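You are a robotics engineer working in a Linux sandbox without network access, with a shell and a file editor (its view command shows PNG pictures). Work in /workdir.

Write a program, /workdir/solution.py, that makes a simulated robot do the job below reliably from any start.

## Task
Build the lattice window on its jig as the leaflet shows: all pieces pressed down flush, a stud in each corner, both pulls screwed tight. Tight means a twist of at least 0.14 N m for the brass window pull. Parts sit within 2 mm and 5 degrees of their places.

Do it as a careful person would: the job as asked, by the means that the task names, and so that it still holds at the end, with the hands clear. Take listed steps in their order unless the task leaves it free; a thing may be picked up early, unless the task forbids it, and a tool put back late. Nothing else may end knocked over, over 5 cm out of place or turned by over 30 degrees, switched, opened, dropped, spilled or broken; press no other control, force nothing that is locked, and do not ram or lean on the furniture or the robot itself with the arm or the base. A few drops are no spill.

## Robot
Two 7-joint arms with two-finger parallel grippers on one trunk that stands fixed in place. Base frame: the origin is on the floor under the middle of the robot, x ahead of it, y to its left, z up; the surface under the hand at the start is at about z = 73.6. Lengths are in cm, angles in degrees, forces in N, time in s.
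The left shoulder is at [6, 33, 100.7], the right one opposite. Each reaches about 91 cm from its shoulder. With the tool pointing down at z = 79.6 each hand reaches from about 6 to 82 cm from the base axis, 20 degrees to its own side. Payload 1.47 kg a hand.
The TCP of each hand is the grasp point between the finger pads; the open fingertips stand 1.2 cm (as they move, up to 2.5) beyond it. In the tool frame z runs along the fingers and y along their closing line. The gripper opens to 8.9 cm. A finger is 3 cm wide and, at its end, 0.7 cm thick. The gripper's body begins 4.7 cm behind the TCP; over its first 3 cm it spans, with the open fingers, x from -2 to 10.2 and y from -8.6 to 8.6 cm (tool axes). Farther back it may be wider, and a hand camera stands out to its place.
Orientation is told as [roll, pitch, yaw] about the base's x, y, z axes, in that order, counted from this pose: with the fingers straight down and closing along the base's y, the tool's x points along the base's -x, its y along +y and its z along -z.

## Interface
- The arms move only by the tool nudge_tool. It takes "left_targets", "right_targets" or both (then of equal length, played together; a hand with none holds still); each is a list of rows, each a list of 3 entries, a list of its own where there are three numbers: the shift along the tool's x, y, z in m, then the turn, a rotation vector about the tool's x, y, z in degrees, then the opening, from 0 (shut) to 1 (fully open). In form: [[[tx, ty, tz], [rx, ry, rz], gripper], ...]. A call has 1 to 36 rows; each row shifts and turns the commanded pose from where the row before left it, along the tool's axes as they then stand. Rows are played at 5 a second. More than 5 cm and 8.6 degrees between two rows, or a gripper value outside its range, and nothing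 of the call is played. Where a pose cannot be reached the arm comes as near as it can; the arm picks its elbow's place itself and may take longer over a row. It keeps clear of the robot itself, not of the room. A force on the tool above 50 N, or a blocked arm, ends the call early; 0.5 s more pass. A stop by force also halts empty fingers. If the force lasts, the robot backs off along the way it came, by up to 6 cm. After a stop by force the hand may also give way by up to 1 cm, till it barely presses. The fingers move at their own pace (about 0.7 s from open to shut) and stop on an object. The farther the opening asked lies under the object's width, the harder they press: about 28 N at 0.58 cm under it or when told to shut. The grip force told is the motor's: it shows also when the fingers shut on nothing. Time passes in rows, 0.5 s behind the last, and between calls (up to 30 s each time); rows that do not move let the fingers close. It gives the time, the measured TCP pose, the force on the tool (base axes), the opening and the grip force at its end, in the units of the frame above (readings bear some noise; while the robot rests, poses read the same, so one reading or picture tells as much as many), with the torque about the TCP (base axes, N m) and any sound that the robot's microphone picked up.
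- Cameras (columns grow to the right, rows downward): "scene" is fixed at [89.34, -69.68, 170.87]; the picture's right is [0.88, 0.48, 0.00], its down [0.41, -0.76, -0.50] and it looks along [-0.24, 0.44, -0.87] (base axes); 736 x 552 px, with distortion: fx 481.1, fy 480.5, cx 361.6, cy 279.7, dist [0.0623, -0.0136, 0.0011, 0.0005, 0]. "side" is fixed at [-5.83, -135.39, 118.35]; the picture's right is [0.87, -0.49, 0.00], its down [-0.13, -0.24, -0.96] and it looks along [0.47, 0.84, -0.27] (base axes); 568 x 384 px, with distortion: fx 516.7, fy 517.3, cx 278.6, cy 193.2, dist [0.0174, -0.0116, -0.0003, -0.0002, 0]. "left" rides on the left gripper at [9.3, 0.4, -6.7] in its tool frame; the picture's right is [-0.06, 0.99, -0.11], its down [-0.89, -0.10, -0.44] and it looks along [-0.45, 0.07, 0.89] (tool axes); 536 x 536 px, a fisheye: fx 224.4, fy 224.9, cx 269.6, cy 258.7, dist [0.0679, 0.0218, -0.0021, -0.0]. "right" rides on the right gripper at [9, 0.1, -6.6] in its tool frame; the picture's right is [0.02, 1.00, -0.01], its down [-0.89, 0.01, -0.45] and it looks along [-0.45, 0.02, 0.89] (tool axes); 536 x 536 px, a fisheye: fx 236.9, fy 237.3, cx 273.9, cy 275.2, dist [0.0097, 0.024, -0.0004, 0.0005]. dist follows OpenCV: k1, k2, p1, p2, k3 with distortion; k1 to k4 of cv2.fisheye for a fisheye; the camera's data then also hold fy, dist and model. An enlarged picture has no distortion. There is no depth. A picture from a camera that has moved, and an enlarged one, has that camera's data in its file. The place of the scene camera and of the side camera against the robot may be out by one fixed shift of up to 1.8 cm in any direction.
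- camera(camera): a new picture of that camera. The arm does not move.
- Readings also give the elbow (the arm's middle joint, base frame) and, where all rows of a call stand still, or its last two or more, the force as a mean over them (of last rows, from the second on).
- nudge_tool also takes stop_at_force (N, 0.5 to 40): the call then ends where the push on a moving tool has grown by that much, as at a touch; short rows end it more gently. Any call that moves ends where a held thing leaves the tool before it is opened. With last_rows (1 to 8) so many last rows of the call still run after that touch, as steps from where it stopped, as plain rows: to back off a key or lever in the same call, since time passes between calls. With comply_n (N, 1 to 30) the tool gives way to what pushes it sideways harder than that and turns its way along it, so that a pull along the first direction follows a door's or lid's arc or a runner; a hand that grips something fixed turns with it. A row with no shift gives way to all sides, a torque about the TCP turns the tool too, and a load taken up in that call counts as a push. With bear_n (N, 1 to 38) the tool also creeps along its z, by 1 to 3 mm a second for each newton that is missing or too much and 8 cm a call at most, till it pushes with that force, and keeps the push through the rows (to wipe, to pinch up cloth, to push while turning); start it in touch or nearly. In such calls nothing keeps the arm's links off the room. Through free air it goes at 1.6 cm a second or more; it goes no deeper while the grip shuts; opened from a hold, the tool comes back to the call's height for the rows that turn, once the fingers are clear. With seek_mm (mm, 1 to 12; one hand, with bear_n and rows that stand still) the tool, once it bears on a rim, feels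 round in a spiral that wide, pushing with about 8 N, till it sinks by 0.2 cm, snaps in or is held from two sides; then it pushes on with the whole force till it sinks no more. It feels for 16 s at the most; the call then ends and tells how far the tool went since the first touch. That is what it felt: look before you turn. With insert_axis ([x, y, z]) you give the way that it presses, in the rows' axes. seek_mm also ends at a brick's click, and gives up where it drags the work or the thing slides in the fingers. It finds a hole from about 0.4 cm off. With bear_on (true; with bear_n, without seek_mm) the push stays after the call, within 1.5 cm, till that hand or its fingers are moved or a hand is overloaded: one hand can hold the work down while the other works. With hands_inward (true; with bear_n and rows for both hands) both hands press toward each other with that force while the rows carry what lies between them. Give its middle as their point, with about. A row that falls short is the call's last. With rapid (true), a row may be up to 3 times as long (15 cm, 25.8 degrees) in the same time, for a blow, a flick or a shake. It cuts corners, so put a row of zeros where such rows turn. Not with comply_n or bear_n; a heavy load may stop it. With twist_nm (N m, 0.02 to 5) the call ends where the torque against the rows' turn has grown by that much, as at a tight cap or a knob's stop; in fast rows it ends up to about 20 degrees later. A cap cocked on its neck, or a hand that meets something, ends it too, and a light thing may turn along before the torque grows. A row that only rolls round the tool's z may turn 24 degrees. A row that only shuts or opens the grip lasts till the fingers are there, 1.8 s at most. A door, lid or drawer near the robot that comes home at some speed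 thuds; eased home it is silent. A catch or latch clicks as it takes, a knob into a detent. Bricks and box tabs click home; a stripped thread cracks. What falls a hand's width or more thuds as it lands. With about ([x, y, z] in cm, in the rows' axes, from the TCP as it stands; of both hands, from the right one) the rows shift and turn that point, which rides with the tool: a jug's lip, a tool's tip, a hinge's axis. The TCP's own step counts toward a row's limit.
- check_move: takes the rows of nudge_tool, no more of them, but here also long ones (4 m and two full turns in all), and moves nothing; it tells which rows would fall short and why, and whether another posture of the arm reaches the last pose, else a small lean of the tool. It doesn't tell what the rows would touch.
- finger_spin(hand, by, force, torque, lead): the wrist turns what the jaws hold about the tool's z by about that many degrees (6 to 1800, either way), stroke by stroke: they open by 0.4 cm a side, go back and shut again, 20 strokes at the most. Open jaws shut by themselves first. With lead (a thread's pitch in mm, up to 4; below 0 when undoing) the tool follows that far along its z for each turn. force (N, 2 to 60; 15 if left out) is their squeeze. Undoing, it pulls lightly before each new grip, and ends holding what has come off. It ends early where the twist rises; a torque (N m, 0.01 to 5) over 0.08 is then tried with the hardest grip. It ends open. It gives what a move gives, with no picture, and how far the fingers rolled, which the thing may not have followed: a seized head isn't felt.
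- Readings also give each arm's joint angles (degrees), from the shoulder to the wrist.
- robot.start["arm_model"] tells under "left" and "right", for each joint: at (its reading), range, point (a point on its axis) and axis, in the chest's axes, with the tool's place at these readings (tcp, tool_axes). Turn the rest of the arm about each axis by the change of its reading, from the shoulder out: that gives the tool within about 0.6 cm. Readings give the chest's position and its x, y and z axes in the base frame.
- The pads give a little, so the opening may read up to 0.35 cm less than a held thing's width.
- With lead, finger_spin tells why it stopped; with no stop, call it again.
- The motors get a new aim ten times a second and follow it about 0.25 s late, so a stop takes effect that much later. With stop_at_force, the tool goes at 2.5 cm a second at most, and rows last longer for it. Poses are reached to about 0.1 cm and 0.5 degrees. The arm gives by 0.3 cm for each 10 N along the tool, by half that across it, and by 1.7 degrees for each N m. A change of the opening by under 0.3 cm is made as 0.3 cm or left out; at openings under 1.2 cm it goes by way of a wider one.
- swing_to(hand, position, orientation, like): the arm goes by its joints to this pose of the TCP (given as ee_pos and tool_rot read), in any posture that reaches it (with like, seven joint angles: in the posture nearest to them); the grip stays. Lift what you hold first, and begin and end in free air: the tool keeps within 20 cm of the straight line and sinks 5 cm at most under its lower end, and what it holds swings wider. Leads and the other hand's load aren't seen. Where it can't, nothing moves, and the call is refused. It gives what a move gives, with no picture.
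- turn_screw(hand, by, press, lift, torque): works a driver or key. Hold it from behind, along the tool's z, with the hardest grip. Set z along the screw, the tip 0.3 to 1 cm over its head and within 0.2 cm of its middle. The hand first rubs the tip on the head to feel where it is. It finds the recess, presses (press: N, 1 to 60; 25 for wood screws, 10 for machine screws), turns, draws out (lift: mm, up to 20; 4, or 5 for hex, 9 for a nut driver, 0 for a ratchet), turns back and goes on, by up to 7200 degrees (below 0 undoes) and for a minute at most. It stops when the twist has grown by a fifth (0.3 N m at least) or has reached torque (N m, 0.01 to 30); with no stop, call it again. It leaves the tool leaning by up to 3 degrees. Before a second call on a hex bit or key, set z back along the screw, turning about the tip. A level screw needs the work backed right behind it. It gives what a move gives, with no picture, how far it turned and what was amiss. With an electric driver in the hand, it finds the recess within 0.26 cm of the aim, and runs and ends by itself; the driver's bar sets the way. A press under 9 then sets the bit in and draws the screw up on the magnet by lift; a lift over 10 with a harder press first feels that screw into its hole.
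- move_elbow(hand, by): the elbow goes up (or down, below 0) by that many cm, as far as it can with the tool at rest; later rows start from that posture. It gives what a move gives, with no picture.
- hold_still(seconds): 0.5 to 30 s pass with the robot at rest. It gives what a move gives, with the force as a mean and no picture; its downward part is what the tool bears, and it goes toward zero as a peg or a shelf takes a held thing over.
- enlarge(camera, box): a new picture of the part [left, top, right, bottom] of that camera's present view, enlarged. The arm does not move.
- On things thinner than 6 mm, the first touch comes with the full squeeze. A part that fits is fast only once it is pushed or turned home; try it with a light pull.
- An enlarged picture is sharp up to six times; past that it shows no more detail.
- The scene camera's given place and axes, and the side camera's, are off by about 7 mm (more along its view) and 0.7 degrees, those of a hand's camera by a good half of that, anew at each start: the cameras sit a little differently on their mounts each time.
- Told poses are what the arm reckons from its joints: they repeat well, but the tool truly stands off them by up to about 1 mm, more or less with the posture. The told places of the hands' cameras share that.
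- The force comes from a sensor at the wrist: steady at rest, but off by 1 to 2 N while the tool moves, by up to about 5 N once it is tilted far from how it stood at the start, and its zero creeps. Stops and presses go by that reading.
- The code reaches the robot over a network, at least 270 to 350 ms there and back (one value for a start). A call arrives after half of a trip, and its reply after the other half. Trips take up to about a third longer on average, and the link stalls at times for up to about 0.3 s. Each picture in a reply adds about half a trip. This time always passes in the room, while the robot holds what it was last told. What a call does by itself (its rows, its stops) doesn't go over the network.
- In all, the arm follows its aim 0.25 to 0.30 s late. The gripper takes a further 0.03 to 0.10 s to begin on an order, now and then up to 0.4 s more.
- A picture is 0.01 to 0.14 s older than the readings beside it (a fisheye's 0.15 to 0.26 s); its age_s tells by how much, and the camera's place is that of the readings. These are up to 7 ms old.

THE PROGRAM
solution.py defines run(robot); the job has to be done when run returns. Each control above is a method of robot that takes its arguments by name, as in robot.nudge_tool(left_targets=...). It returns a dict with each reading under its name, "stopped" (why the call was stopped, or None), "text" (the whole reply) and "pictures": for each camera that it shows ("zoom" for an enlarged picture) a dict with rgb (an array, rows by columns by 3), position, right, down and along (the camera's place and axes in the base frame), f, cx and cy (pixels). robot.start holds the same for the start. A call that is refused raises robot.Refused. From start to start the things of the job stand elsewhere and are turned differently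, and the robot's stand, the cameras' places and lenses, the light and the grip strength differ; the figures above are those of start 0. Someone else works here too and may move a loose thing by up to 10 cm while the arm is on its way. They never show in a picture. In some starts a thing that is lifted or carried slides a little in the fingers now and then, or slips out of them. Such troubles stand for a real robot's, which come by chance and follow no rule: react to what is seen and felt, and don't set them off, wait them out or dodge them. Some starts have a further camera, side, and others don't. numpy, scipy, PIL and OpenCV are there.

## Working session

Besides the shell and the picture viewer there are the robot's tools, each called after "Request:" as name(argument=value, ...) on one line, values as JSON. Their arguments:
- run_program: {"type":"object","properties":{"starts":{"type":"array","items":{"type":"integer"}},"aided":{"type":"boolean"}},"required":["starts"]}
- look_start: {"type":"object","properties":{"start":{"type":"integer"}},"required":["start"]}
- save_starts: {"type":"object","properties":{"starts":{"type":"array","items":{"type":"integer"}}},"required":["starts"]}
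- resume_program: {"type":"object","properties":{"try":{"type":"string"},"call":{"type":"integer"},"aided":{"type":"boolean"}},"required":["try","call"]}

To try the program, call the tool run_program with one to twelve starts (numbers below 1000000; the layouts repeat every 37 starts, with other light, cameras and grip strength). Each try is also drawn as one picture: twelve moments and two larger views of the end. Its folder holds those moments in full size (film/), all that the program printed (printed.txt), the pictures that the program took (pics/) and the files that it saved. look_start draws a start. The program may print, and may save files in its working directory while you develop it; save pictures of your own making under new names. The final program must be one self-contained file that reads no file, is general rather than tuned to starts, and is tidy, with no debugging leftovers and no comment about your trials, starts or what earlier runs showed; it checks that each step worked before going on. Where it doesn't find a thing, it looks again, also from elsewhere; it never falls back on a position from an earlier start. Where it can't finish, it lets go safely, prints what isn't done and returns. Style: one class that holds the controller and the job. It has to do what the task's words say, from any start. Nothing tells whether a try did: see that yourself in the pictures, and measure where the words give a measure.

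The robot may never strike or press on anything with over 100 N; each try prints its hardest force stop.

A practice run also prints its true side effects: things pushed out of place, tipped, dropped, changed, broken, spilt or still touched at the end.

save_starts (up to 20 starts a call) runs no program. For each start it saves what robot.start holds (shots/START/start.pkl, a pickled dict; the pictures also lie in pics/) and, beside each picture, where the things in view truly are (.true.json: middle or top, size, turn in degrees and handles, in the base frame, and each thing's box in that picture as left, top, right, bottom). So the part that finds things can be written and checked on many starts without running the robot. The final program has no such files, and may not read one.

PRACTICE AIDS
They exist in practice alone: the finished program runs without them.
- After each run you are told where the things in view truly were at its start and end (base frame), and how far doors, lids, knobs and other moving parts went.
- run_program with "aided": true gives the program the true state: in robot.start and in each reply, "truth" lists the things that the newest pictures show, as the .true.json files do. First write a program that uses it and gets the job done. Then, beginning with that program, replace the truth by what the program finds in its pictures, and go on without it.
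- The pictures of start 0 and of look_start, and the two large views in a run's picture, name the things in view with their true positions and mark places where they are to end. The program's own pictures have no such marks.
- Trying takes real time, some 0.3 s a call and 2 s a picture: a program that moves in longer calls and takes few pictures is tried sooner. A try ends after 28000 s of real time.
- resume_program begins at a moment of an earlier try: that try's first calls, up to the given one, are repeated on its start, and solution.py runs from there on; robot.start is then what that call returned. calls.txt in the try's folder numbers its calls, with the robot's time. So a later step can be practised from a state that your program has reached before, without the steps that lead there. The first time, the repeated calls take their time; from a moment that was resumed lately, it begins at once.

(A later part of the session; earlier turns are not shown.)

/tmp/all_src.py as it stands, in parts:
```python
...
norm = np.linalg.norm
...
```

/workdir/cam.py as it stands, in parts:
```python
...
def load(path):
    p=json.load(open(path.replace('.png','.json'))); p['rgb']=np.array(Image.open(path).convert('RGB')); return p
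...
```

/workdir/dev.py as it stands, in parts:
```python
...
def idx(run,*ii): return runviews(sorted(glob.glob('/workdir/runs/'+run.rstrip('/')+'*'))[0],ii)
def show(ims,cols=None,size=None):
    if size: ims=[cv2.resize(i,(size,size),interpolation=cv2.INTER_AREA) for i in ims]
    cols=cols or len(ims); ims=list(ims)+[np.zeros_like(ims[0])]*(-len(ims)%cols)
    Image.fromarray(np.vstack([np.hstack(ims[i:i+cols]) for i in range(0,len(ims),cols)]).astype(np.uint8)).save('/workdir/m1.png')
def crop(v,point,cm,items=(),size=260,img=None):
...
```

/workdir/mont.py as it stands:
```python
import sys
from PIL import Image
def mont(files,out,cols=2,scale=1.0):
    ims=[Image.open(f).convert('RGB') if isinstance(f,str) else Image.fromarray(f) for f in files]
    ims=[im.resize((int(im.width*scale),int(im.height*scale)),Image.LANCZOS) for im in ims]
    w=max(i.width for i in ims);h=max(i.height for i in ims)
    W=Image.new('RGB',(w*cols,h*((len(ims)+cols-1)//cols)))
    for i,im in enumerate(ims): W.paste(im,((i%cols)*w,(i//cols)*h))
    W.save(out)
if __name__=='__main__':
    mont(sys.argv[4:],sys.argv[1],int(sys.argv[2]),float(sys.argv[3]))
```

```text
                                                                                                                                                                                                                                                                                                                                                                                                                                                                                                                                                                                                                                                                                                                                                                                                                                                                                                                                                                                                                                                                                                                                                                                                                                                                            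                                                                                                                                                                                                                                                                                                                                                                                                                                                                                                                                                                                                                                                                                                                                                                                                                                                                                                                                                                                                                                                                                                                                                                                                                                                                      .

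start 74: the program ran to its end; ended at 1850 s after 867 calls; force stops 0; side effects: none; picture: runs/047_start74/film.png
truly, at the start (base frame, cm): long frame piece middle [65.6, 11.3, 75.3], turned -6.0 degrees; long frame piece middle [67.2, 15.2, 75.3], turned -6.0 degrees; long lattice bar middle [75.3, 23.7, 75.3], turned -1.0 degrees; long lattice bar middle [60.8, -48.8, 75.3], turned -2.0 degrees; long lattice bar middle [63.2, -40.3, 75.3], turned 172.0 degrees; short frame piece middle [58.6, -64.2, 75.3], turned -165.0 degrees; short frame piece middle [68.5, -35.3, 75.3], turned 174.0 degrees; short lattice bar middle [75.0, 35.7, 75.3], turned 163.0 degrees; short lattice bar middle [62.3, -45.0, 75.3], turned 2.0 degrees; short lattice bar middle [66.9, -30.1, 75.3], turned 168.0 degrees; short lattice bar middle [52.3, -54.7, 75.3], turned 11.0 degrees; short lattice bar middle [66.2, 31.5, 75.3], turned -4.0 degrees; iron corner stud middle [44.4, -12.6, 75.9], turned 21.0 degrees; iron corner stud middle [47.0, -26.4, 75.9], turned 175.0 degrees; iron corner stud middle [53.5, -27.9, 75.9], turned 179.0 degrees; iron corner stud middle [53.4, -32.6, 75.9], turned -83.0 degrees
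truly, at the end (base frame, cm): long frame piece middle [76.4, -10.6, 76.5], turned 84.0 degrees; long frame piece middle [56.9, -8.7, 76.5], turned -96.0 degrees; long lattice bar middle [62.1, -9.2, 76.5], turned -96.0 degrees; long lattice bar middle [66.6, -9.7, 76.5], turned 84.0 degrees; long lattice bar middle [71.2, -10.1, 76.5], turned -96.0 degrees; short frame piece middle [65.3, -23.4, 76.5], turned 174.0 degrees; short frame piece middle [68.0, 4.0, 76.5], turned 174.0 degrees; short lattice bar middle [67.5, -0.9, 76.5], turned 174.0 degrees; short lattice bar middle [66.2, -14.1, 76.5], turned -6.0 degrees; short lattice bar middle [66.6, -9.7, 76.5], turned 174.0 degrees; short lattice bar middle [65.8, -18.4, 76.5], turned -6.0 degrees; short lattice bar middle [67.0, -5.3, 76.5], turned -6.0 degrees; iron corner stud middle [75.1, -24.4, 77.3], turned 33.0 degrees; iron corner stud middle [55.6, -22.4, 77.3], turned 146.0 degrees; iron corner stud middle [58.2, 5.0, 77.3], turned -141.0 degrees; iron corner stud middle [77.8, 3.1, 77.3], turned -139.0 degrees
ealign [ 0.14 -0.31 -0.03]
The window is built.
                                                                                                                                                                                                                                                                                                                                                                                                                                                                                                                                                                                                                                                                                                                                                                                                                                                                                                                                                                                                                                                                                                                                                                                                                                                                                                      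                                                                                                                                                                                                                                                                                                                                                                                                                                                                                                                                                                                                                                                                                                                                                                                                                                                                                                                                                                                                                                                                                                                                                                                                                                            .

start 75: the program ran to its end; ended at 1648 s after 747 calls; force stops 0; side effects: none; picture: runs/047_start75/film.png
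truly, at the start (base frame, cm): long frame piece middle [59.3, -38.2, 74.6], turned 173.0 degrees; long frame piece middle [65.4, 33.7, 74.6], turned -6.0 degrees; long lattice bar middle [56.3, -60.6, 74.6], turned 174.0 degrees; long lattice bar middle [77.0, 16.4, 74.6], turned -11.0 degrees; long lattice bar middle [63.2, 23.7, 74.6], turned -8.0 degrees; short frame piece middle [69.4, 7.5, 74.6], turned -10.0 degrees; short frame piece middle [56.7, -33.1, 74.6], turned 168.0 degrees; short lattice bar middle [56.6, -43.7, 74.6], turned -2.0 degrees; short lattice bar middle [53.2, -69.2, 74.6], turned -155.0 degrees; short lattice bar middle [53.3, -52.3, 74.6], turned -2.0 degrees; short lattice bar middle [59.7, -56.9, 74.6], turned -4.0 degrees; short lattice bar middle [61.2, 14.7, 74.6], turned 172.0 degrees; iron corner stud middle [49.0, 11.2, 75.2], turned -31.0 degrees; iron corner stud middle [47.6, 7.2, 75.2], turned -138.0 degrees; iron corner stud middle [50.9, -12.3, 75.2], turned -134.0 degrees; iron corner stud middle [54.1, -47.6, 75.2], turned -127.0 degrees
truly, at the end (base frame, cm): long frame piece middle [75.9, -14.8, 75.8], turned -97.0 degrees; long frame piece middle [56.4, -12.3, 75.8], turned -97.0 degrees; long lattice bar middle [70.7, -14.1, 75.8], turned -97.0 degrees; long lattice bar middle [66.2, -13.6, 75.8], turned -97.0 degrees; long lattice bar middle [61.6, -13.0, 75.8], turned -97.0 degrees; short frame piece middle [67.9, 0.1, 75.8], turned -7.0 degrees; short frame piece middle [64.5, -27.2, 75.8], turned 173.0 degrees; short lattice bar middle [66.7, -9.2, 75.8], turned -7.0 degrees; short lattice bar middle [65.1, -22.3, 75.8], turned 173.0 degrees; short lattice bar middle [66.1, -13.5, 75.8], turned -7.0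 degrees; short lattice bar middle [65.6, -17.9, 75.8], turned -7.0 degrees; short lattice bar middle [67.2, -4.8, 75.8], turned 173.0 degrees; iron corner stud middle [54.8, -26.0, 76.6], turned -70.0 degrees; iron corner stud middle [74.2, -28.4, 76.6], turned -176.0 degrees; iron corner stud middle [77.6, -1.1, 76.6], turned -69.0 degrees; iron corner stud middle [58.1, 1.4, 76.6], turned -31.0 degrees
ealign [-0.2  -0.02  0.18]
The window is built.
                                                                                                                                                                                                                                                                                                                                                                                                                                                                                                                                                                                                                                                                                                                                                                                                                                                                                                                                                                                                                                                                                                                                                                                                                                                                                                                                                                                                                                                                                                                                                                                                                                                                                                                                                                                                                                                                                                                                                                                                                       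                                                                                                                                                                                                                                                                                                                                                                                                                                                                                                                           .

start 76: the program ran to its end; ended at 3489 s after 1854 calls; force stops 0; side effects: none; picture: runs/047_start76/film.png
truly, at the start (base frame, cm): long frame piece middle [62.2, 19.2, 75.6], turned -6.0 degrees; long frame piece middle [59.0, 26.4, 75.6], turned 4.0 degrees; long lattice bar middle [60.3, 30.8, 75.6], turned 3.0 degrees; long lattice bar middle [58.8, -32.0, 75.6], turned 174.0 degrees; long lattice bar middle [65.1, 41.7, 75.6], turned -7.0 degrees; short frame piece middle [55.9, -19.9, 75.6], turned 6.0 degrees; short frame piece middle [60.9, -25.8, 75.6], turned -1.0 degrees; short lattice bar middle [57.0, 35.4, 75.6], turned 176.0 degrees; short lattice bar middle [67.5, -37.4, 75.6], turned 9.0 degrees; short lattice bar middle [54.2, -54.0, 75.6], turned -178.0 degrees; short lattice bar middle [67.8, -43.0, 75.6], turned -4.0 degrees; short lattice bar middle [65.6, -47.1, 75.6], turned 0.0 degrees; iron corner stud middle [48.6, 2.4, 76.1], turned 49.0 degrees; iron corner stud middle [46.2, 15.7, 76.1], turned -1.0 degrees; iron corner stud middle [48.9, -12.2, 76.1], turned 6.0 degrees; iron corner stud middle [41.0, 25.2, 76.1], turned -61.0 degrees
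truly, at the end (base frame, cm): long frame piece middle [72.0, -0.4, 76.8], turned -88.0 degrees; long frame piece middle [52.4, -1.2, 76.8], turned -88.0 degrees; long lattice bar middle [62.2, -0.8, 76.8], turned -88.0 degrees; long lattice bar middle [57.6, -1.0, 76.8], turned -88.0 degrees; long lattice bar middle [66.8, -0.6, 76.8], turned -88.0 degrees; short frame piece middle [61.7, 13.0, 76.8], turned -178.0 degrees; short frame piece middle [62.7, -14.6, 76.8], turned 2.0 degrees; short lattice bar middle [61.8, 8.0, 76.8], turned -178.0 degrees; short lattice bar middle [62.0, 3.6, 76.8], turned 2.0 degrees; short lattice bar middle [62.5, -9.6, 76.8], turned -178.0 degrees; short lattice bar middle [62.2, -0.8, 76.8], turned 2.0 degrees; short lattice bar middle [62.3, -5.2, 76.8], turned 2.0 degrees; iron corner stud middle [46.5, 6.9, 75.5], turned -10.0 degrees; iron corner stud middle [51.9, 12.6, 77.5], turned 1.0 degrees; iron corner stud middle [53.0, -14.9, 77.5], turned 25.0 degrees; iron corner stud middle [72.5, -14.2, 77.5], turned -102.0 degrees
  2.13 -0.84]
Not built in: 1 x stud, 2 x pull.
                                                                                                                                                                                                                                                                                                                                                                                                                                                                                                                                                                                                                                                                                                                                                                                                                                                                                                                                                                                                                                                                                                                                                                                                                                                                                                             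                                                                                                                                                                                                                                                                                                                                                                                                                                                                                                                                                                                                                                                                                                                                                                                                                                                                                                                                                                                                                                                                                                                                                                                                                                     .

start 77: the program ran to its end; ended at 1693 s after 742 calls; force stops 0; side effects: none; picture: runs/047_start77/film.png
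truly, at the start (base frame, cm): long frame piece middle [69.9, 20.1, 75.1], turned -10.0 degrees; long frame piece middle [57.5, -27.1, 75.1], turned -179.0 degrees; long lattice bar middle [62.8, -34.4, 75.1], turned -4.0 degrees; long lattice bar middle [66.6, -44.0, 75.1], turned 7.0 degrees; long lattice bar middle [59.7, -22.0, 75.1], turned 179.0 degrees; short frame piece middle [65.2, 25.7, 75.1], turned -7.0 degrees; short frame piece middle [75.1, 47.6, 75.1], turned -8.0 degrees; short lattice bar middle [70.8, 28.5, 75.1], turned -8.0 degrees; short lattice bar middle [66.7, -37.7, 75.1], turned -6.0 degrees; short lattice bar middle [52.4, -59.3, 75.1], turned 174.0 degrees; short lattice bar middle [65.3, 33.9, 75.1], turned -18.0 degrees; short lattice bar middle [49.7, -51.1, 75.1], turned 10.0 degrees; iron corner stud middle [43.8, 4.2, 75.6], turned -71.0 degrees; iron corner stud middle [47.0, 21.9, 75.6], turned -74.0 degrees; iron corner stud middle [53.5, 12.7, 75.6], turned 132.0 degrees; iron corner stud middle [51.0, 21.7, 75.6], turned -47.0 degrees
truly, at the end (base frame, cm): long frame piece middle [56.3, -0.5, 76.3], turned -94.0 degrees; long frame piece middle [75.8, -1.9, 76.3], turned -94.0 degrees; long lattice bar middle [70.6, -1.5, 76.3], turned 86.0 degrees; long lattice bar middle [66.0, -1.2, 76.3], turned 86.0 degrees; long lattice bar middle [61.4, -0.9, 76.3], turned -94.0 degrees; short frame piece middle [65.1, -15.0, 76.3], turned -4.0 degrees; short frame piece middle [67.0, 12.6, 76.3], turned -4.0 degrees; short lattice bar middle [66.3, 3.2, 76.3], turned -4.0 degrees; short lattice bar middle [66.0, -1.2, 76.3], turned -4.0 degrees; short lattice bar middle [65.4, -10.0, 76.3], turned 176.0 degrees; short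 lattice bar middle [66.6, 7.6, 76.3], turned -4.0 degrees; short lattice bar middle [65.7, -5.6, 76.3], turned -4.0 degrees; iron corner stud middle [74.9, -15.7, 77.0], turned -159.0 degrees; iron corner stud middle [57.2, 13.3, 77.0], turned -79.0 degrees; iron corner stud middle [76.8, 11.9, 77.0], turned 131.0 degrees; iron corner stud middle [55.3, -14.2, 77.0], turned -86.0 degrees
0.01 [-0.3, 0.3, 0.0] None
The window is built.
                                                                                                                                                                                                                                                                                                                                                                                                                                                                                                                                                                                                                                                                                                                                                                                                                                                                                                                                                                                                                                                                                                                                                                                                                                                                                                                                                                                                                                                                                                                                                                                                                                                                                                                                                                                                                                                                                                                                                                                                                                        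                                                                                                                                                                                                                                                                                                                                                                                                                                                                                                          .

start 78: the program ran to its end; ended at 1838 s after 845 calls; force stops 0; side effects: none; picture: runs/047_start78/film.png
truly, at the start (base frame, cm): long frame piece middle [71.9, 9.9, 74.5], turned -9.0 degrees; long frame piece middle [77.6, 37.0, 74.5], turned 23.0 degrees; long lattice bar middle [70.1, 15.2, 74.5], turned 171.0 degrees; long lattice bar middle [69.3, 25.9, 74.5], turned -13.0 degrees; long lattice bar middle [67.5, -50.0, 74.5], turned 171.0 degrees; short frame piece middle [60.7, -29.5, 74.5], turned 172.0 degrees; short frame piece middle [64.0, 21.2, 74.5], turned -1.0 degrees; short lattice bar middle [64.8, -40.4, 74.5], turned -5.0 degrees; short lattice bar middle [65.9, -43.9, 74.5], turned -4.0 degrees; short lattice bar middle [61.1, -35.3, 74.5], turned -174.0 degrees; short lattice bar middle [65.4, -53.1, 74.5], turned -11.0 degrees; short lattice bar middle [54.5, -64.9, 74.5], turned -164.0 degrees; iron corner stud middle [57.3, -6.0, 75.1], turned -7.0 degrees; iron corner stud middle [52.1, 9.5, 75.1], turned -136.0 degrees; iron corner stud middle [47.7, 3.4, 75.1], turned 20.0 degrees; iron corner stud middle [48.0, -12.5, 75.1], turned 0.0 degrees
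truly, at the end (base frame, cm): long frame piece middle [80.0, -10.7, 75.7], turned 88.0 degrees; long frame piece middle [60.4, -9.8, 75.7], turned -92.0 degrees; long lattice bar middle [74.9, -10.4, 75.7], turned -93.0 degrees; long lattice bar middle [65.7, -10.1, 75.7], turned -93.0 degrees; long lattice bar middle [70.3, -10.3, 75.7], turned -93.0 degrees; short frame piece middle [69.7, -24.0, 75.7], turned 178.0 degrees; short frame piece middle [70.9, 3.6, 75.7], turned -3.0 degrees; short lattice bar middle [70.4, -5.8, 75.7], turned -2.0 degrees; short lattice bar middle [70.2, -10.2, 75.7], turned -2.0 degrees; short lattice bar middle [70.6, -1.4, 75.7], turned 178.0 degrees; short lattice bar middle [70.0, -14.6, 75.7], turned -2.0 degrees; short lattice bar middle [69.8, -19.0, 75.7], turned 178.0 degrees; iron corner stud middle [80.6, 3.1, 76.5], turned -29.0 degrees; iron corner stud middle [59.9, -23.6, 76.5], turned -173.0 degrees; iron corner stud middle [61.1, 4.0, 76.5], turned 20.0 degrees; iron corner stud middle [79.5, -24.4, 76.5], turned -1.0 degrees
0.01 [-0.8, 0.3, 0.6] None
The window is built.
                                                                                                                                                                                                                                                                                                                                                                                                                                                                                                                                                                                                                                                                                                                                                                                                                                                                                                                                                                                                                                                                                                                                                                                                                                                                                                     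                                                                                                                                                                                                                                                                                                                                                                                                                                                                                                                                                                                                                                                                                                                                                                                                                                                                                                                                                                                                                                                                                                                                                                                                                                             .
```

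```bash
cd /workdir && cp solution.py sol_047_dev.py; cat > w.sh <<'E'
#!/bin/bash
# w.sh RUN from to [width]: log lines in a time window
awk -v a=$2 -v b=$3 '{t=$1; gsub(/[\[\]]/,"",t); if (t+0>=a && t+0<=b) print}' /workdir/runs/$1/printed.txt | grep -vE "realign|leaflet" | cut -c1-${4:-150}
E
chmod +x w.sh; echo "== 23"; ./w.sh 047_start23 1 480 | grep -v inspect | head -32; echo "== 26"; ./w.sh 047_start26 1 520 | grep -vE "inspect (stud|pull)" | head -40
```

```text
== 23
[16] jig [64.83 -4.97 74.94] -1.74 0.99
[39] touch 75.43 75.9
[40] calibrated right [64.4  -4.99 75.89] -1.17 [ 0.05  0.76 -0.87] [ 0.2   0.16 -0.56] 0.9
[66] touch 75.45 75.52
[68] calibrated left [64.41 -5.07 75.52] -1.33 [ 0.05 -0.14 -0.25] [-0.16  0.27  0.07] 0.99
[70]   coarse
[74]   coarse
[103]   wood short frame piece [ 60.82 -47.85  74.44] 178.07 [0.7]
[182] survey missing [] views 7
[182] move pull 21.42 from [ 58.86 -11.11  76.64] [ 0.  0. -1.] to [55.4  -7.07 78.15] [ 0.    0.96 -0.28] 0.26 4.2
[182] take pull right [ 0.07 -0.02  2.64] 15 4.2
[182]   UNWIND right [134.9, 22.8, -110.8, 161.8, 72.6, 11.0, -43.2]
[196]   seen [0.21 0.03 0.  ] [0. 0. 0.] 0.98 True
[207]   closed  2.69 [0.03 0.01 0.07]
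[219]   lowered [0.06 0.01 0.01] of 0.54 [0.0, -0.2, -0.6]
[234] move pull 9.65 from [54.99 -5.01 77.15] [ 0.11  0.99 -0.01] to [46.82  2.8  75.83] [0. 0. 1.] 0.07 4.2
[234] take pull right [ 0.26 -0.    2.2 ] 30 4.2
[241]   seen [0.26 0.19 0.  ] [-0.  0.  0.] 0.97 True
[250]   closed  2.48 [ 0.04  0.05 -0.04]
[252]   STOP stopped in row 6 (right hand): the held thing left the tool; the commanded pose is now the [55.36 -3.71  9.72] [ 0.01 -0.01  0.01]
[252] SETBACK 1
[262]   UNWIND right [-135.2, 66.1, 119.9, 156.5, -65.7, 56.7, 28.8]
[297]   wood short lattice bar [ 69.71 -22.78  74.35] 176.73 [0.69]
[318] survey missing [] views 42
[318] move pull 9.82 from [60.14 -7.67 77.16] [ 0.49  0.87 -0.01] to [46.7  -2.21 75.83] [0. 0. 1.] 0.07 4.2
[318] take pull left [ 0.26 -0.    2.2 ] 31 4.2
[333]   seen [0.39 0.19 0.  ] [ 0. -0. -0.] 0.92 True
[339]   seen [0.14 0.19 0.  ] [ 0. -0. -0.] 0.9 True
[344]   closed  2.52 [ 0.06 -0.    0.03]
[351]   in hand [-0.34  0.01 -0.02] [-0.14  0.15  0.  ] 0.56
[351]   hole [0. 0. 0.] 0.0 view 57
[359]   lowered [-0.04  0.02  0.86] of 0.73 [-1.0, 0.7, 0.5]
== 26
[16] jig [69.54  1.35 74.48] 1.61 1.0
[37] touch 74.37 74.45
[39] calibrated right [69.75  1.13 74.45] 1.36 [ 0.19 -0.05  0.07] [ 0.22 -0.    0.23] 0.99
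[64] touch 74.45 74.48
[66] calibrated left [69.75  1.19 74.48] 1.53 [ 0.08 -0.02  0.22] [-0.21  0.33 -0.3 ] 0.99
[179] survey missing [] views 7
[179] plan long frame piece 0.26 [-9.8  0.   0. ] 0
[179] take long frame piece left [2.2  0.   0.45] 0 3.5
[200]   closed  2.4 [-0.02 -0.03 -0.02]
[206]   in hand [ 0.02 -0.   -0.  ] [ 0.    0.   -0.05] 1.0
[206]   jig seen [0.01 0.02 0.01] [ 0.01 -0.02 -0.1 ] 0.99
[215]   lowered left -0.03 [-0.02  0.05] [-0.6, 0.2, 2.3] None
[236] plan long frame piece 3.18 [9.73 0.   0.39] 19
[236] take long frame piece left [-2.2   0.    0.71] 10 3.5
[244]   seen [ 0.41  0.33 -0.  ] [-0.01 -0.    0.31] 0.7 0
[248]   closed  2.4 [ 0.15 -0.01 -0.01]
[250]   DETOUR -9.0 [2.7 2.7] [3. 3.]
[255]   in hand [ 0.37 -0.   -0.  ] [ 0.   -0.   -0.09] 0.84
[255]   jig seen [-0.02 -0.07 -0.  ] [-0.01 -0.01 -0.  ] 1.0
[264]   lowered left 0.29 [ 0.08 -0.06] [0.4, -0.2, 4.4] None
[273]   press left [ 9.8 11.5  1.8] pitch 20.0 proud 0.57 [-0.1, -0.2, 1.4] None
[274] SETBACK 1
[308]   wood long frame piece [79.81  5.17 73.31] 91.08 [0.55]
[308]   wood long frame piece [79.51  5.28 74.89] 91.31 [0.98 0.6  0.8  0.66 0.74 0.57 0.66 0.88]
[324] inspect piece long frame piece [79.51  5.26 75.79] [0.3  0.31 0.35 0.22 0.99 0.37 0.39 0.7  0.84 0.45 0.44 0.61] -> 0 [0.02 0.01 1.  ] view 52
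[324] survey missing [] views 42
[324] plan long frame piece inf
[324] DRAG long frame piece [79.44  5.15 75.78] [ 4.82 -2.64  0.  ] right
[341]   dragged [-0.3, -0.1, -0.2] [ 3.15 -1.72 -0.85]
[343] SETBACK 2
[376]   wood long frame piece [79.79  4.63 73.33] 91.4 [0.56]
[376]   wood long frame piece [79.39  4.77 74.88] 91.77 [0.92 0.64 0.8  0.72 0.68 0.58 0.64 0.75]
[390] inspect piece long frame piece [79.41  4.74 75.77] [0.16 0.27 0.22 0.24 0.97 0.27 0.46 0.37 0.74 0.45 0.39 0.57] -> 0 [0.02 0.   1.  ] view 65
[390] survey missing [] views 55
[390] plan long frame piece inf
[390] DRAG long frame piece [79.39  4.76 75.79] [ 4.85 -2.6   0.  ] left
[405]   dragged [0.6, -0.2, 0.2] [ 2.3  -1.15 -0.35]
[407] SETBACK 3
[443]   wood long frame piece [79.9   4.34 73.35] 91.16 [0.58]
[459] inspect piece long frame piece [79.9   4.34 74.25] [0.32 0.53 0.35 0.38 0.98 0.48 0.52 0.36 0.65 0.47 0.35 0.39] -> 0 [0.02 0.01 1.  ] view 78
```

```bash
cd /workdir && ./w.sh 047_start23 359 640 | grep -v "inspect [sp][tu]" | head -24; echo "== 22"; grep -nE "SETBACK 1$" runs/047_start22/printed.txt; echo "== 76"; grep -nE "SETBACK 1$" runs/047_start76/printed.txt; grep -c UNWIND runs/047_*/printed.txt | tr '\n' ' ' | sed 's/runs.047_//g; s/.printed.txt//g'; echo; grep -h "touch" runs/04[047]_*/printed.txt runs/02[56]_*/printed.txt | awk '{printf "%.2f ", $4-$3; if (NR%2==0) printf "(%.2f) ", $4-p; p=$4}'
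```

```text
[359]   lowered [-0.04  0.02  0.86] of 0.73 [-1.0, 0.7, 0.5]
[365]   SOUGHT [-0.04  0.02  0.86] [-0.23 -0.26  0.1 ] it sank an [ 0.  -0.3 -0.3]
[377] plan long frame piece 0.26 [-9.8  0.   0. ] 0
[377] take long frame piece right [2.2  0.   0.45] 0 3.5
[397]   closed  2.41 [-0.01  0.01 -0.01]
[404]   in hand [0.1 0.  0. ] [-0.   -0.    0.31] 0.96
[404]   jig seen [0.01 0.01 0.03] [ 0.08 -0.02  0.05] 0.98
[412]   lowered left 0.05 [0.01 0.02] [-0.9, -0.5, 3.5] None
[421]   press right [-9.8 11.5  1.8] pitch 0.0 proud -0.34 [0.1, -0.6, 0.2] None
[422] SETBACK 2
[460]   wood long frame piece [54.97 -4.84 74.34] 88.74 [0.4]
[460]   wood long frame piece [54.57 -4.84 75.71] 88.42 [0.72 0.59 0.66 0.64 0.59 0.6  0.61 0.66]
[480] inspect piece long frame piece [54.57 -4.83 76.61] [0.29 0.1  0.31 0.2  0.81 0.42 0.48 0.42 0.67 0.4  0.61 0.29] -> 0 [-0.  0.  1.] view 74
[498] survey missing [] views 64
[498] plan long frame piece 0.76 [-9.8  0.   0. ] 0
[498] take long frame piece left [2.2  0.   0.45] 0 3.1
[516]   closed  2.41 [-0.01  0.04 -0.02]
[519]   STOP stopped in row 1 (left hand): the held thing left the tool; the commanded pose is now the  [54.73 -2.62  9.46] [-0.07 -0.02 -1.71]
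[519] SETBACK 3
[556]   wood short frame piece [ 60.87 -47.87  74.47] 178.01 [0.68]
[556]   wood short lattice bar [ 69.7  -22.74  74.43] 176.77 [0.64]
[556]   wood long frame piece [54.42 -4.86 74.33] 87.12 [0.21]
[556]   wood long frame piece [53.87 -4.82 76.05] 88.84 [0.96 0.94 0.76 0.8  0.71 0.66 0.59 0.65]
[571] inspect piece long frame piece [54.15 -4.82 76.9 ] [0.11 0.1  0.08 0.14 0.86 0.48 0.83 0.81 0.53 0.41 0.61 0.62] -> 0 [-0.    0.38  0.93] view 9
== 22
139:[1193] SETBACK 1
== 76
114:[987] SETBACK 1
139:[1224] SETBACK 1
start20:0 start21:1 start22:3 start23:2 start24:0 start25:1 start26:2 start74:1 start75:2 start76:2 start77:0 start78:0 
-0.04 -0.06 (-0.07) 0.00 0.03 (-0.08) -0.02 -0.08 (0.05) 0.01 0.05 (0.04) 0.02 -0.01 (-0.02) 0.06 0.03 (-0.03) 0.01 0.00 (0.07) 0.03 0.04 (-0.04) 0.06 -0.06 (-0.02) 0.15 -0.05 (-0.05) 0.00 -0.02 (0.01) -0.08 0.07 (-0.03) -0.08 -0.03 (0.01) 0.03 -0.06 (-0.01) -0.03 0.01 (-0.01) 0.01 0.01 (-0.02) 0.09 0.01 (0.04) -0.05 0.15 (-0.03) -0.06 0.04 (0.02) -0.05 0.01 (-0.06) 0.00 0.02 (-0.09) -0.06 0.08 (-0.13) 0.04 -0.02 (0.01) -0.01 -0.04 (-0.05) 0.03 0.06 (0.02) 0.47 0.07 (-0.38) -0.01 -0.15 (-0.05) 0.01 0.00 (0.05) 0.08 0.03 (0.03) 0.13 0.04 (0.04) 0.00 -0.01 (-0.10) 0.03 -0.08 (0.01) -0.07 0.04 (-0.04) -0.02 0.04 (-0.15) 0.09 0.15 (-0.04) 0.07 0.00 (-0.05) -0.10 0.09 (-0.09) -0.09 0.05 (-0.05) -0.04 0.04 (0.04) 0.07 0.05 (0.05) 0.03 0.02 (0.10) 0.04 0.02 (-0.09) 0.01 0.11 (0.09) 0.01 0.00 (0.04) -0.03 0.03 (-0.04) -0.01 0.02 (0.11) 0.07 -0.04 (-0.07) -0.05 -0.01 (0.00) 0.05 0.05 (-0.02) 0.06 0.04 (0.01) -0.06 0.05 (-0.03) 0.07 -0.03 (-0.09) 
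```

```bash
cd /workdir && echo "== 22"; ./w.sh 047_start22 1150 1420 | head -22;  ./w.sh 047_start22 1420 4000 | grep -E "DRAG|dragged|move|closed|STOP" | head -14; echo "== 76"; ./w.sh 047_start76 960 1330 | grep -vE "press|hole|in hand" | head -34
```

```text
== 22
[1159]   lowered [ 0.02 -0.04  0.65] of 0.56 [-0.7, 0.1, 0.4]
[1179]   SOUGHT [ 0.02 -0.04  0.65] [-0.54  0.4  -0.05]  [ 0.4 -1.6  1.2]
[1188]   press left [ 9.8  13.8   3.25] pitch 0.0 proud 0.09 [-0.8, -0.4, 0.7] None
[1192]   press left [ 9.8  13.8   3.25] pitch 0.0 proud -1.43 [-1.4, 0.5, 1.9] None
[1193] SETBACK 1
[1248] inspect stud [62.82 11.01  2.72] [-1.    0.    0.02] 0.68 views 130
[1261] inspect stud [53.78 -6.52  3.41] [-0.81  0.    0.59] 0.5 views 133
[1271] inspect stud [58.39 -6.5   3.3 ] [-0.8   0.02  0.6 ] 0.59 views 136
[1281] inspect stud [53.49 -2.19  3.13] [-0.87  0.2   0.44] 0.64 views 139
[1290] inspect stud [58.01 -2.36  2.61] [-0.23  0.03  0.97] 0.41 views 142
[1290] survey missing [('stud', 1)] views 120
[1300]   UNWIND right [-135.4, 82.4, 126.9, 164.0, -66.1, 71.0, 33.9]
[1346] inspect stud [62.81 11.01  2.72] [-1.    0.   -0.01] 0.69 views 155
[1360] inspect stud [53.85 -6.34  3.36] [-0.69 -0.37  0.63] 0.43 views 158
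[1370] inspect stud [58.52 -6.35  3.17] [-0.69 -0.38  0.62] 0.54 views 161
[1379] inspect stud [58.11  1.94  2.56] [-0.6   0.21  0.77] 0.38 views 164
[1389] inspect stud [53.67  2.77  3.1 ] [-0.72 -0.34  0.6 ] 0.31 views 167
[1389] survey missing [('stud', 1)] views 145
[1389] SETBACK 2
[1399]   UNWIND right [-136.5, 70.4, 127.6, 162.3, -62.7, 60.2, 33.8]
[1447] DRAG stud [62.81 10.99 77.44] [-0.4   1.45  0.  ] left
[1458]   dragged [-0.2, 0.4, 2.9] [-0.3   1.38  0.02]
[3452] move stud 24.4 from [67.55 -6.51 77.86] [-0.94  0.26  0.22] to [51.82 26.63 75.53] [-0. -1.  0.] 0 4.4
[3468]   closed  4.31 [ 0.06 -0.03  0.01]
[3536] move stud 12.02 from [58.36 -6.57 77.98] [-0.81  0.32  0.49] to [70.75 14.67 77.18] [0. 0. 1.] 0.94 3.3
[3564]   closed  2.39 [ 0.   -0.01 -0.01]
== 76
[968] move stud 0.96 from [48.59  2.35 76.7 ] [0. 0. 1.] to [ 52.89 -15.02  76.19] [0. 0. 1.] 0 3.3
[968] take stud left [0.   0.   1.67] 0 3.3
[987]   seen [-0.59  0.59  0.  ] [0. 0. 0.] 0.06 False
[987] SETBACK 1
[1036] inspect stud [46.12  6.02  1.6 ] [-0.15  0.78  0.61] 0.6 views 102
[1046] inspect stud [46.16  6.04  1.6 ] [-0.13  0.77  0.63] 0.61 views 105
[1059] inspect stud [54.99 -8.38  3.54] [-0.67  0.32  0.67] 0.43 views 108
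[1069] inspect stud [59.58 -8.2   3.54] [-0.67  0.35  0.65] 0.43 views 111
[1079] inspect stud [54.66 -4.2   3.  ] [-0.94  0.21  0.28] 0.42 views 114
[1079] survey missing [('stud', 1)] views 92
[1126] inspect stud [46.13  6.07  1.57] [-0.12  0.81  0.58] 0.61 views 127
[1141] inspect stud [ 68.78 -12.58   2.92] [-0.82  0.17  0.54] 0.4 views 130
[1156] inspect stud [46.26  5.69  2.  ] [0. 0. 1.] 0.45 views 133
[1166] inspect stud [54.09  5.13  3.  ] [ 0.03 -0.85  0.53] 0.45 views 136
[1180] inspect stud [59.46 -8.37  3.14] [-0.94  0.22  0.24] 0.46 views 139
[1180] survey missing [('stud', 1)] views 117
[1180] move stud 1.79 from [ 48.82 -12.2   76.7 ] [0. 0. 1.] to [ 52.89 -15.02  76.46] [0. 0. 1.] 0.27 3.3
[1180] take stud right [-0.9  0.   1.4] 0 2.4
[1188]   seen [ 0.   -0.03  0.  ] [0. 0. 0.] 0.66 True
[1197]   seen [-0.04  0.03  0.  ] [0. 0. 0.] 0.76 True
[1202]   closed  1.58 [-0.03 -0.03 -0.02]
[1212]   lowered [-0.02 -0.02 -0.05] of 1.23 [-0.5, -0.2, -0.2]
[1224] SETBACK 1
[1276] inspect stud [46.12  6.03  1.61] [-0.16  0.77  0.62] 0.6 views 156
[1286] inspect stud [46.17  6.05  1.6 ] [-0.18  0.75  0.64] 0.58 views 159
[1300] inspect stud [59.43 -8.41  2.85] [-0.98  0.18  0.09] 0.48 views 162
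[1309] inspect stud [54.99 -8.43  3.48] [-0.84  0.28  0.47] 0.44 views 165
[1324] inspect stud [46.08  5.99  0.92] [ 0.  0. -1.] 0.6 views 168
[1324] survey missing [('stud', 1)] views 146
```

```bash
cd /workdir && awk '$2>25 && $2<42' runs/047_start23/calls.txt | tr '\n' ';'; cat > t12.py <<'E'
from dev import *
vs=idx('047_start23',1)
v=vs[0]; j=idx('047_start23',8)[0].meta['jig']
ims=[crop(v,j[:3,3],17,[],400)]
for r,p in (('047_start22',[63.1,11.8,77.4]),('047_start76',[46.5,6.9,75.5])):
    V=pickle.load(open(f'runs/{r}/views.pkl','rb'))
    c=[(norm(d['pose'][:2,3]-p[:2])+norm(d['pose'][2,3]-p[2])*0.1,i) for i,d in enumerate(V) if d['clock']>1300 and 200<d['f']<400]
    v=idx(r,min(c)[1])[0]; ims.append(crop(v,np.array(p),6,[],400)); print(v.meta['clock'])
show(ims)
E
python3 t12.py
```

```text
11 29.1 s nudge_tool;12 29.4 s camera;13 34.2 s nudge_tool;14 36.3 s nudge_tool;15 38.6 s nudge_tool;16 40.4 s nudge_tool;2309.6
1431.8
```

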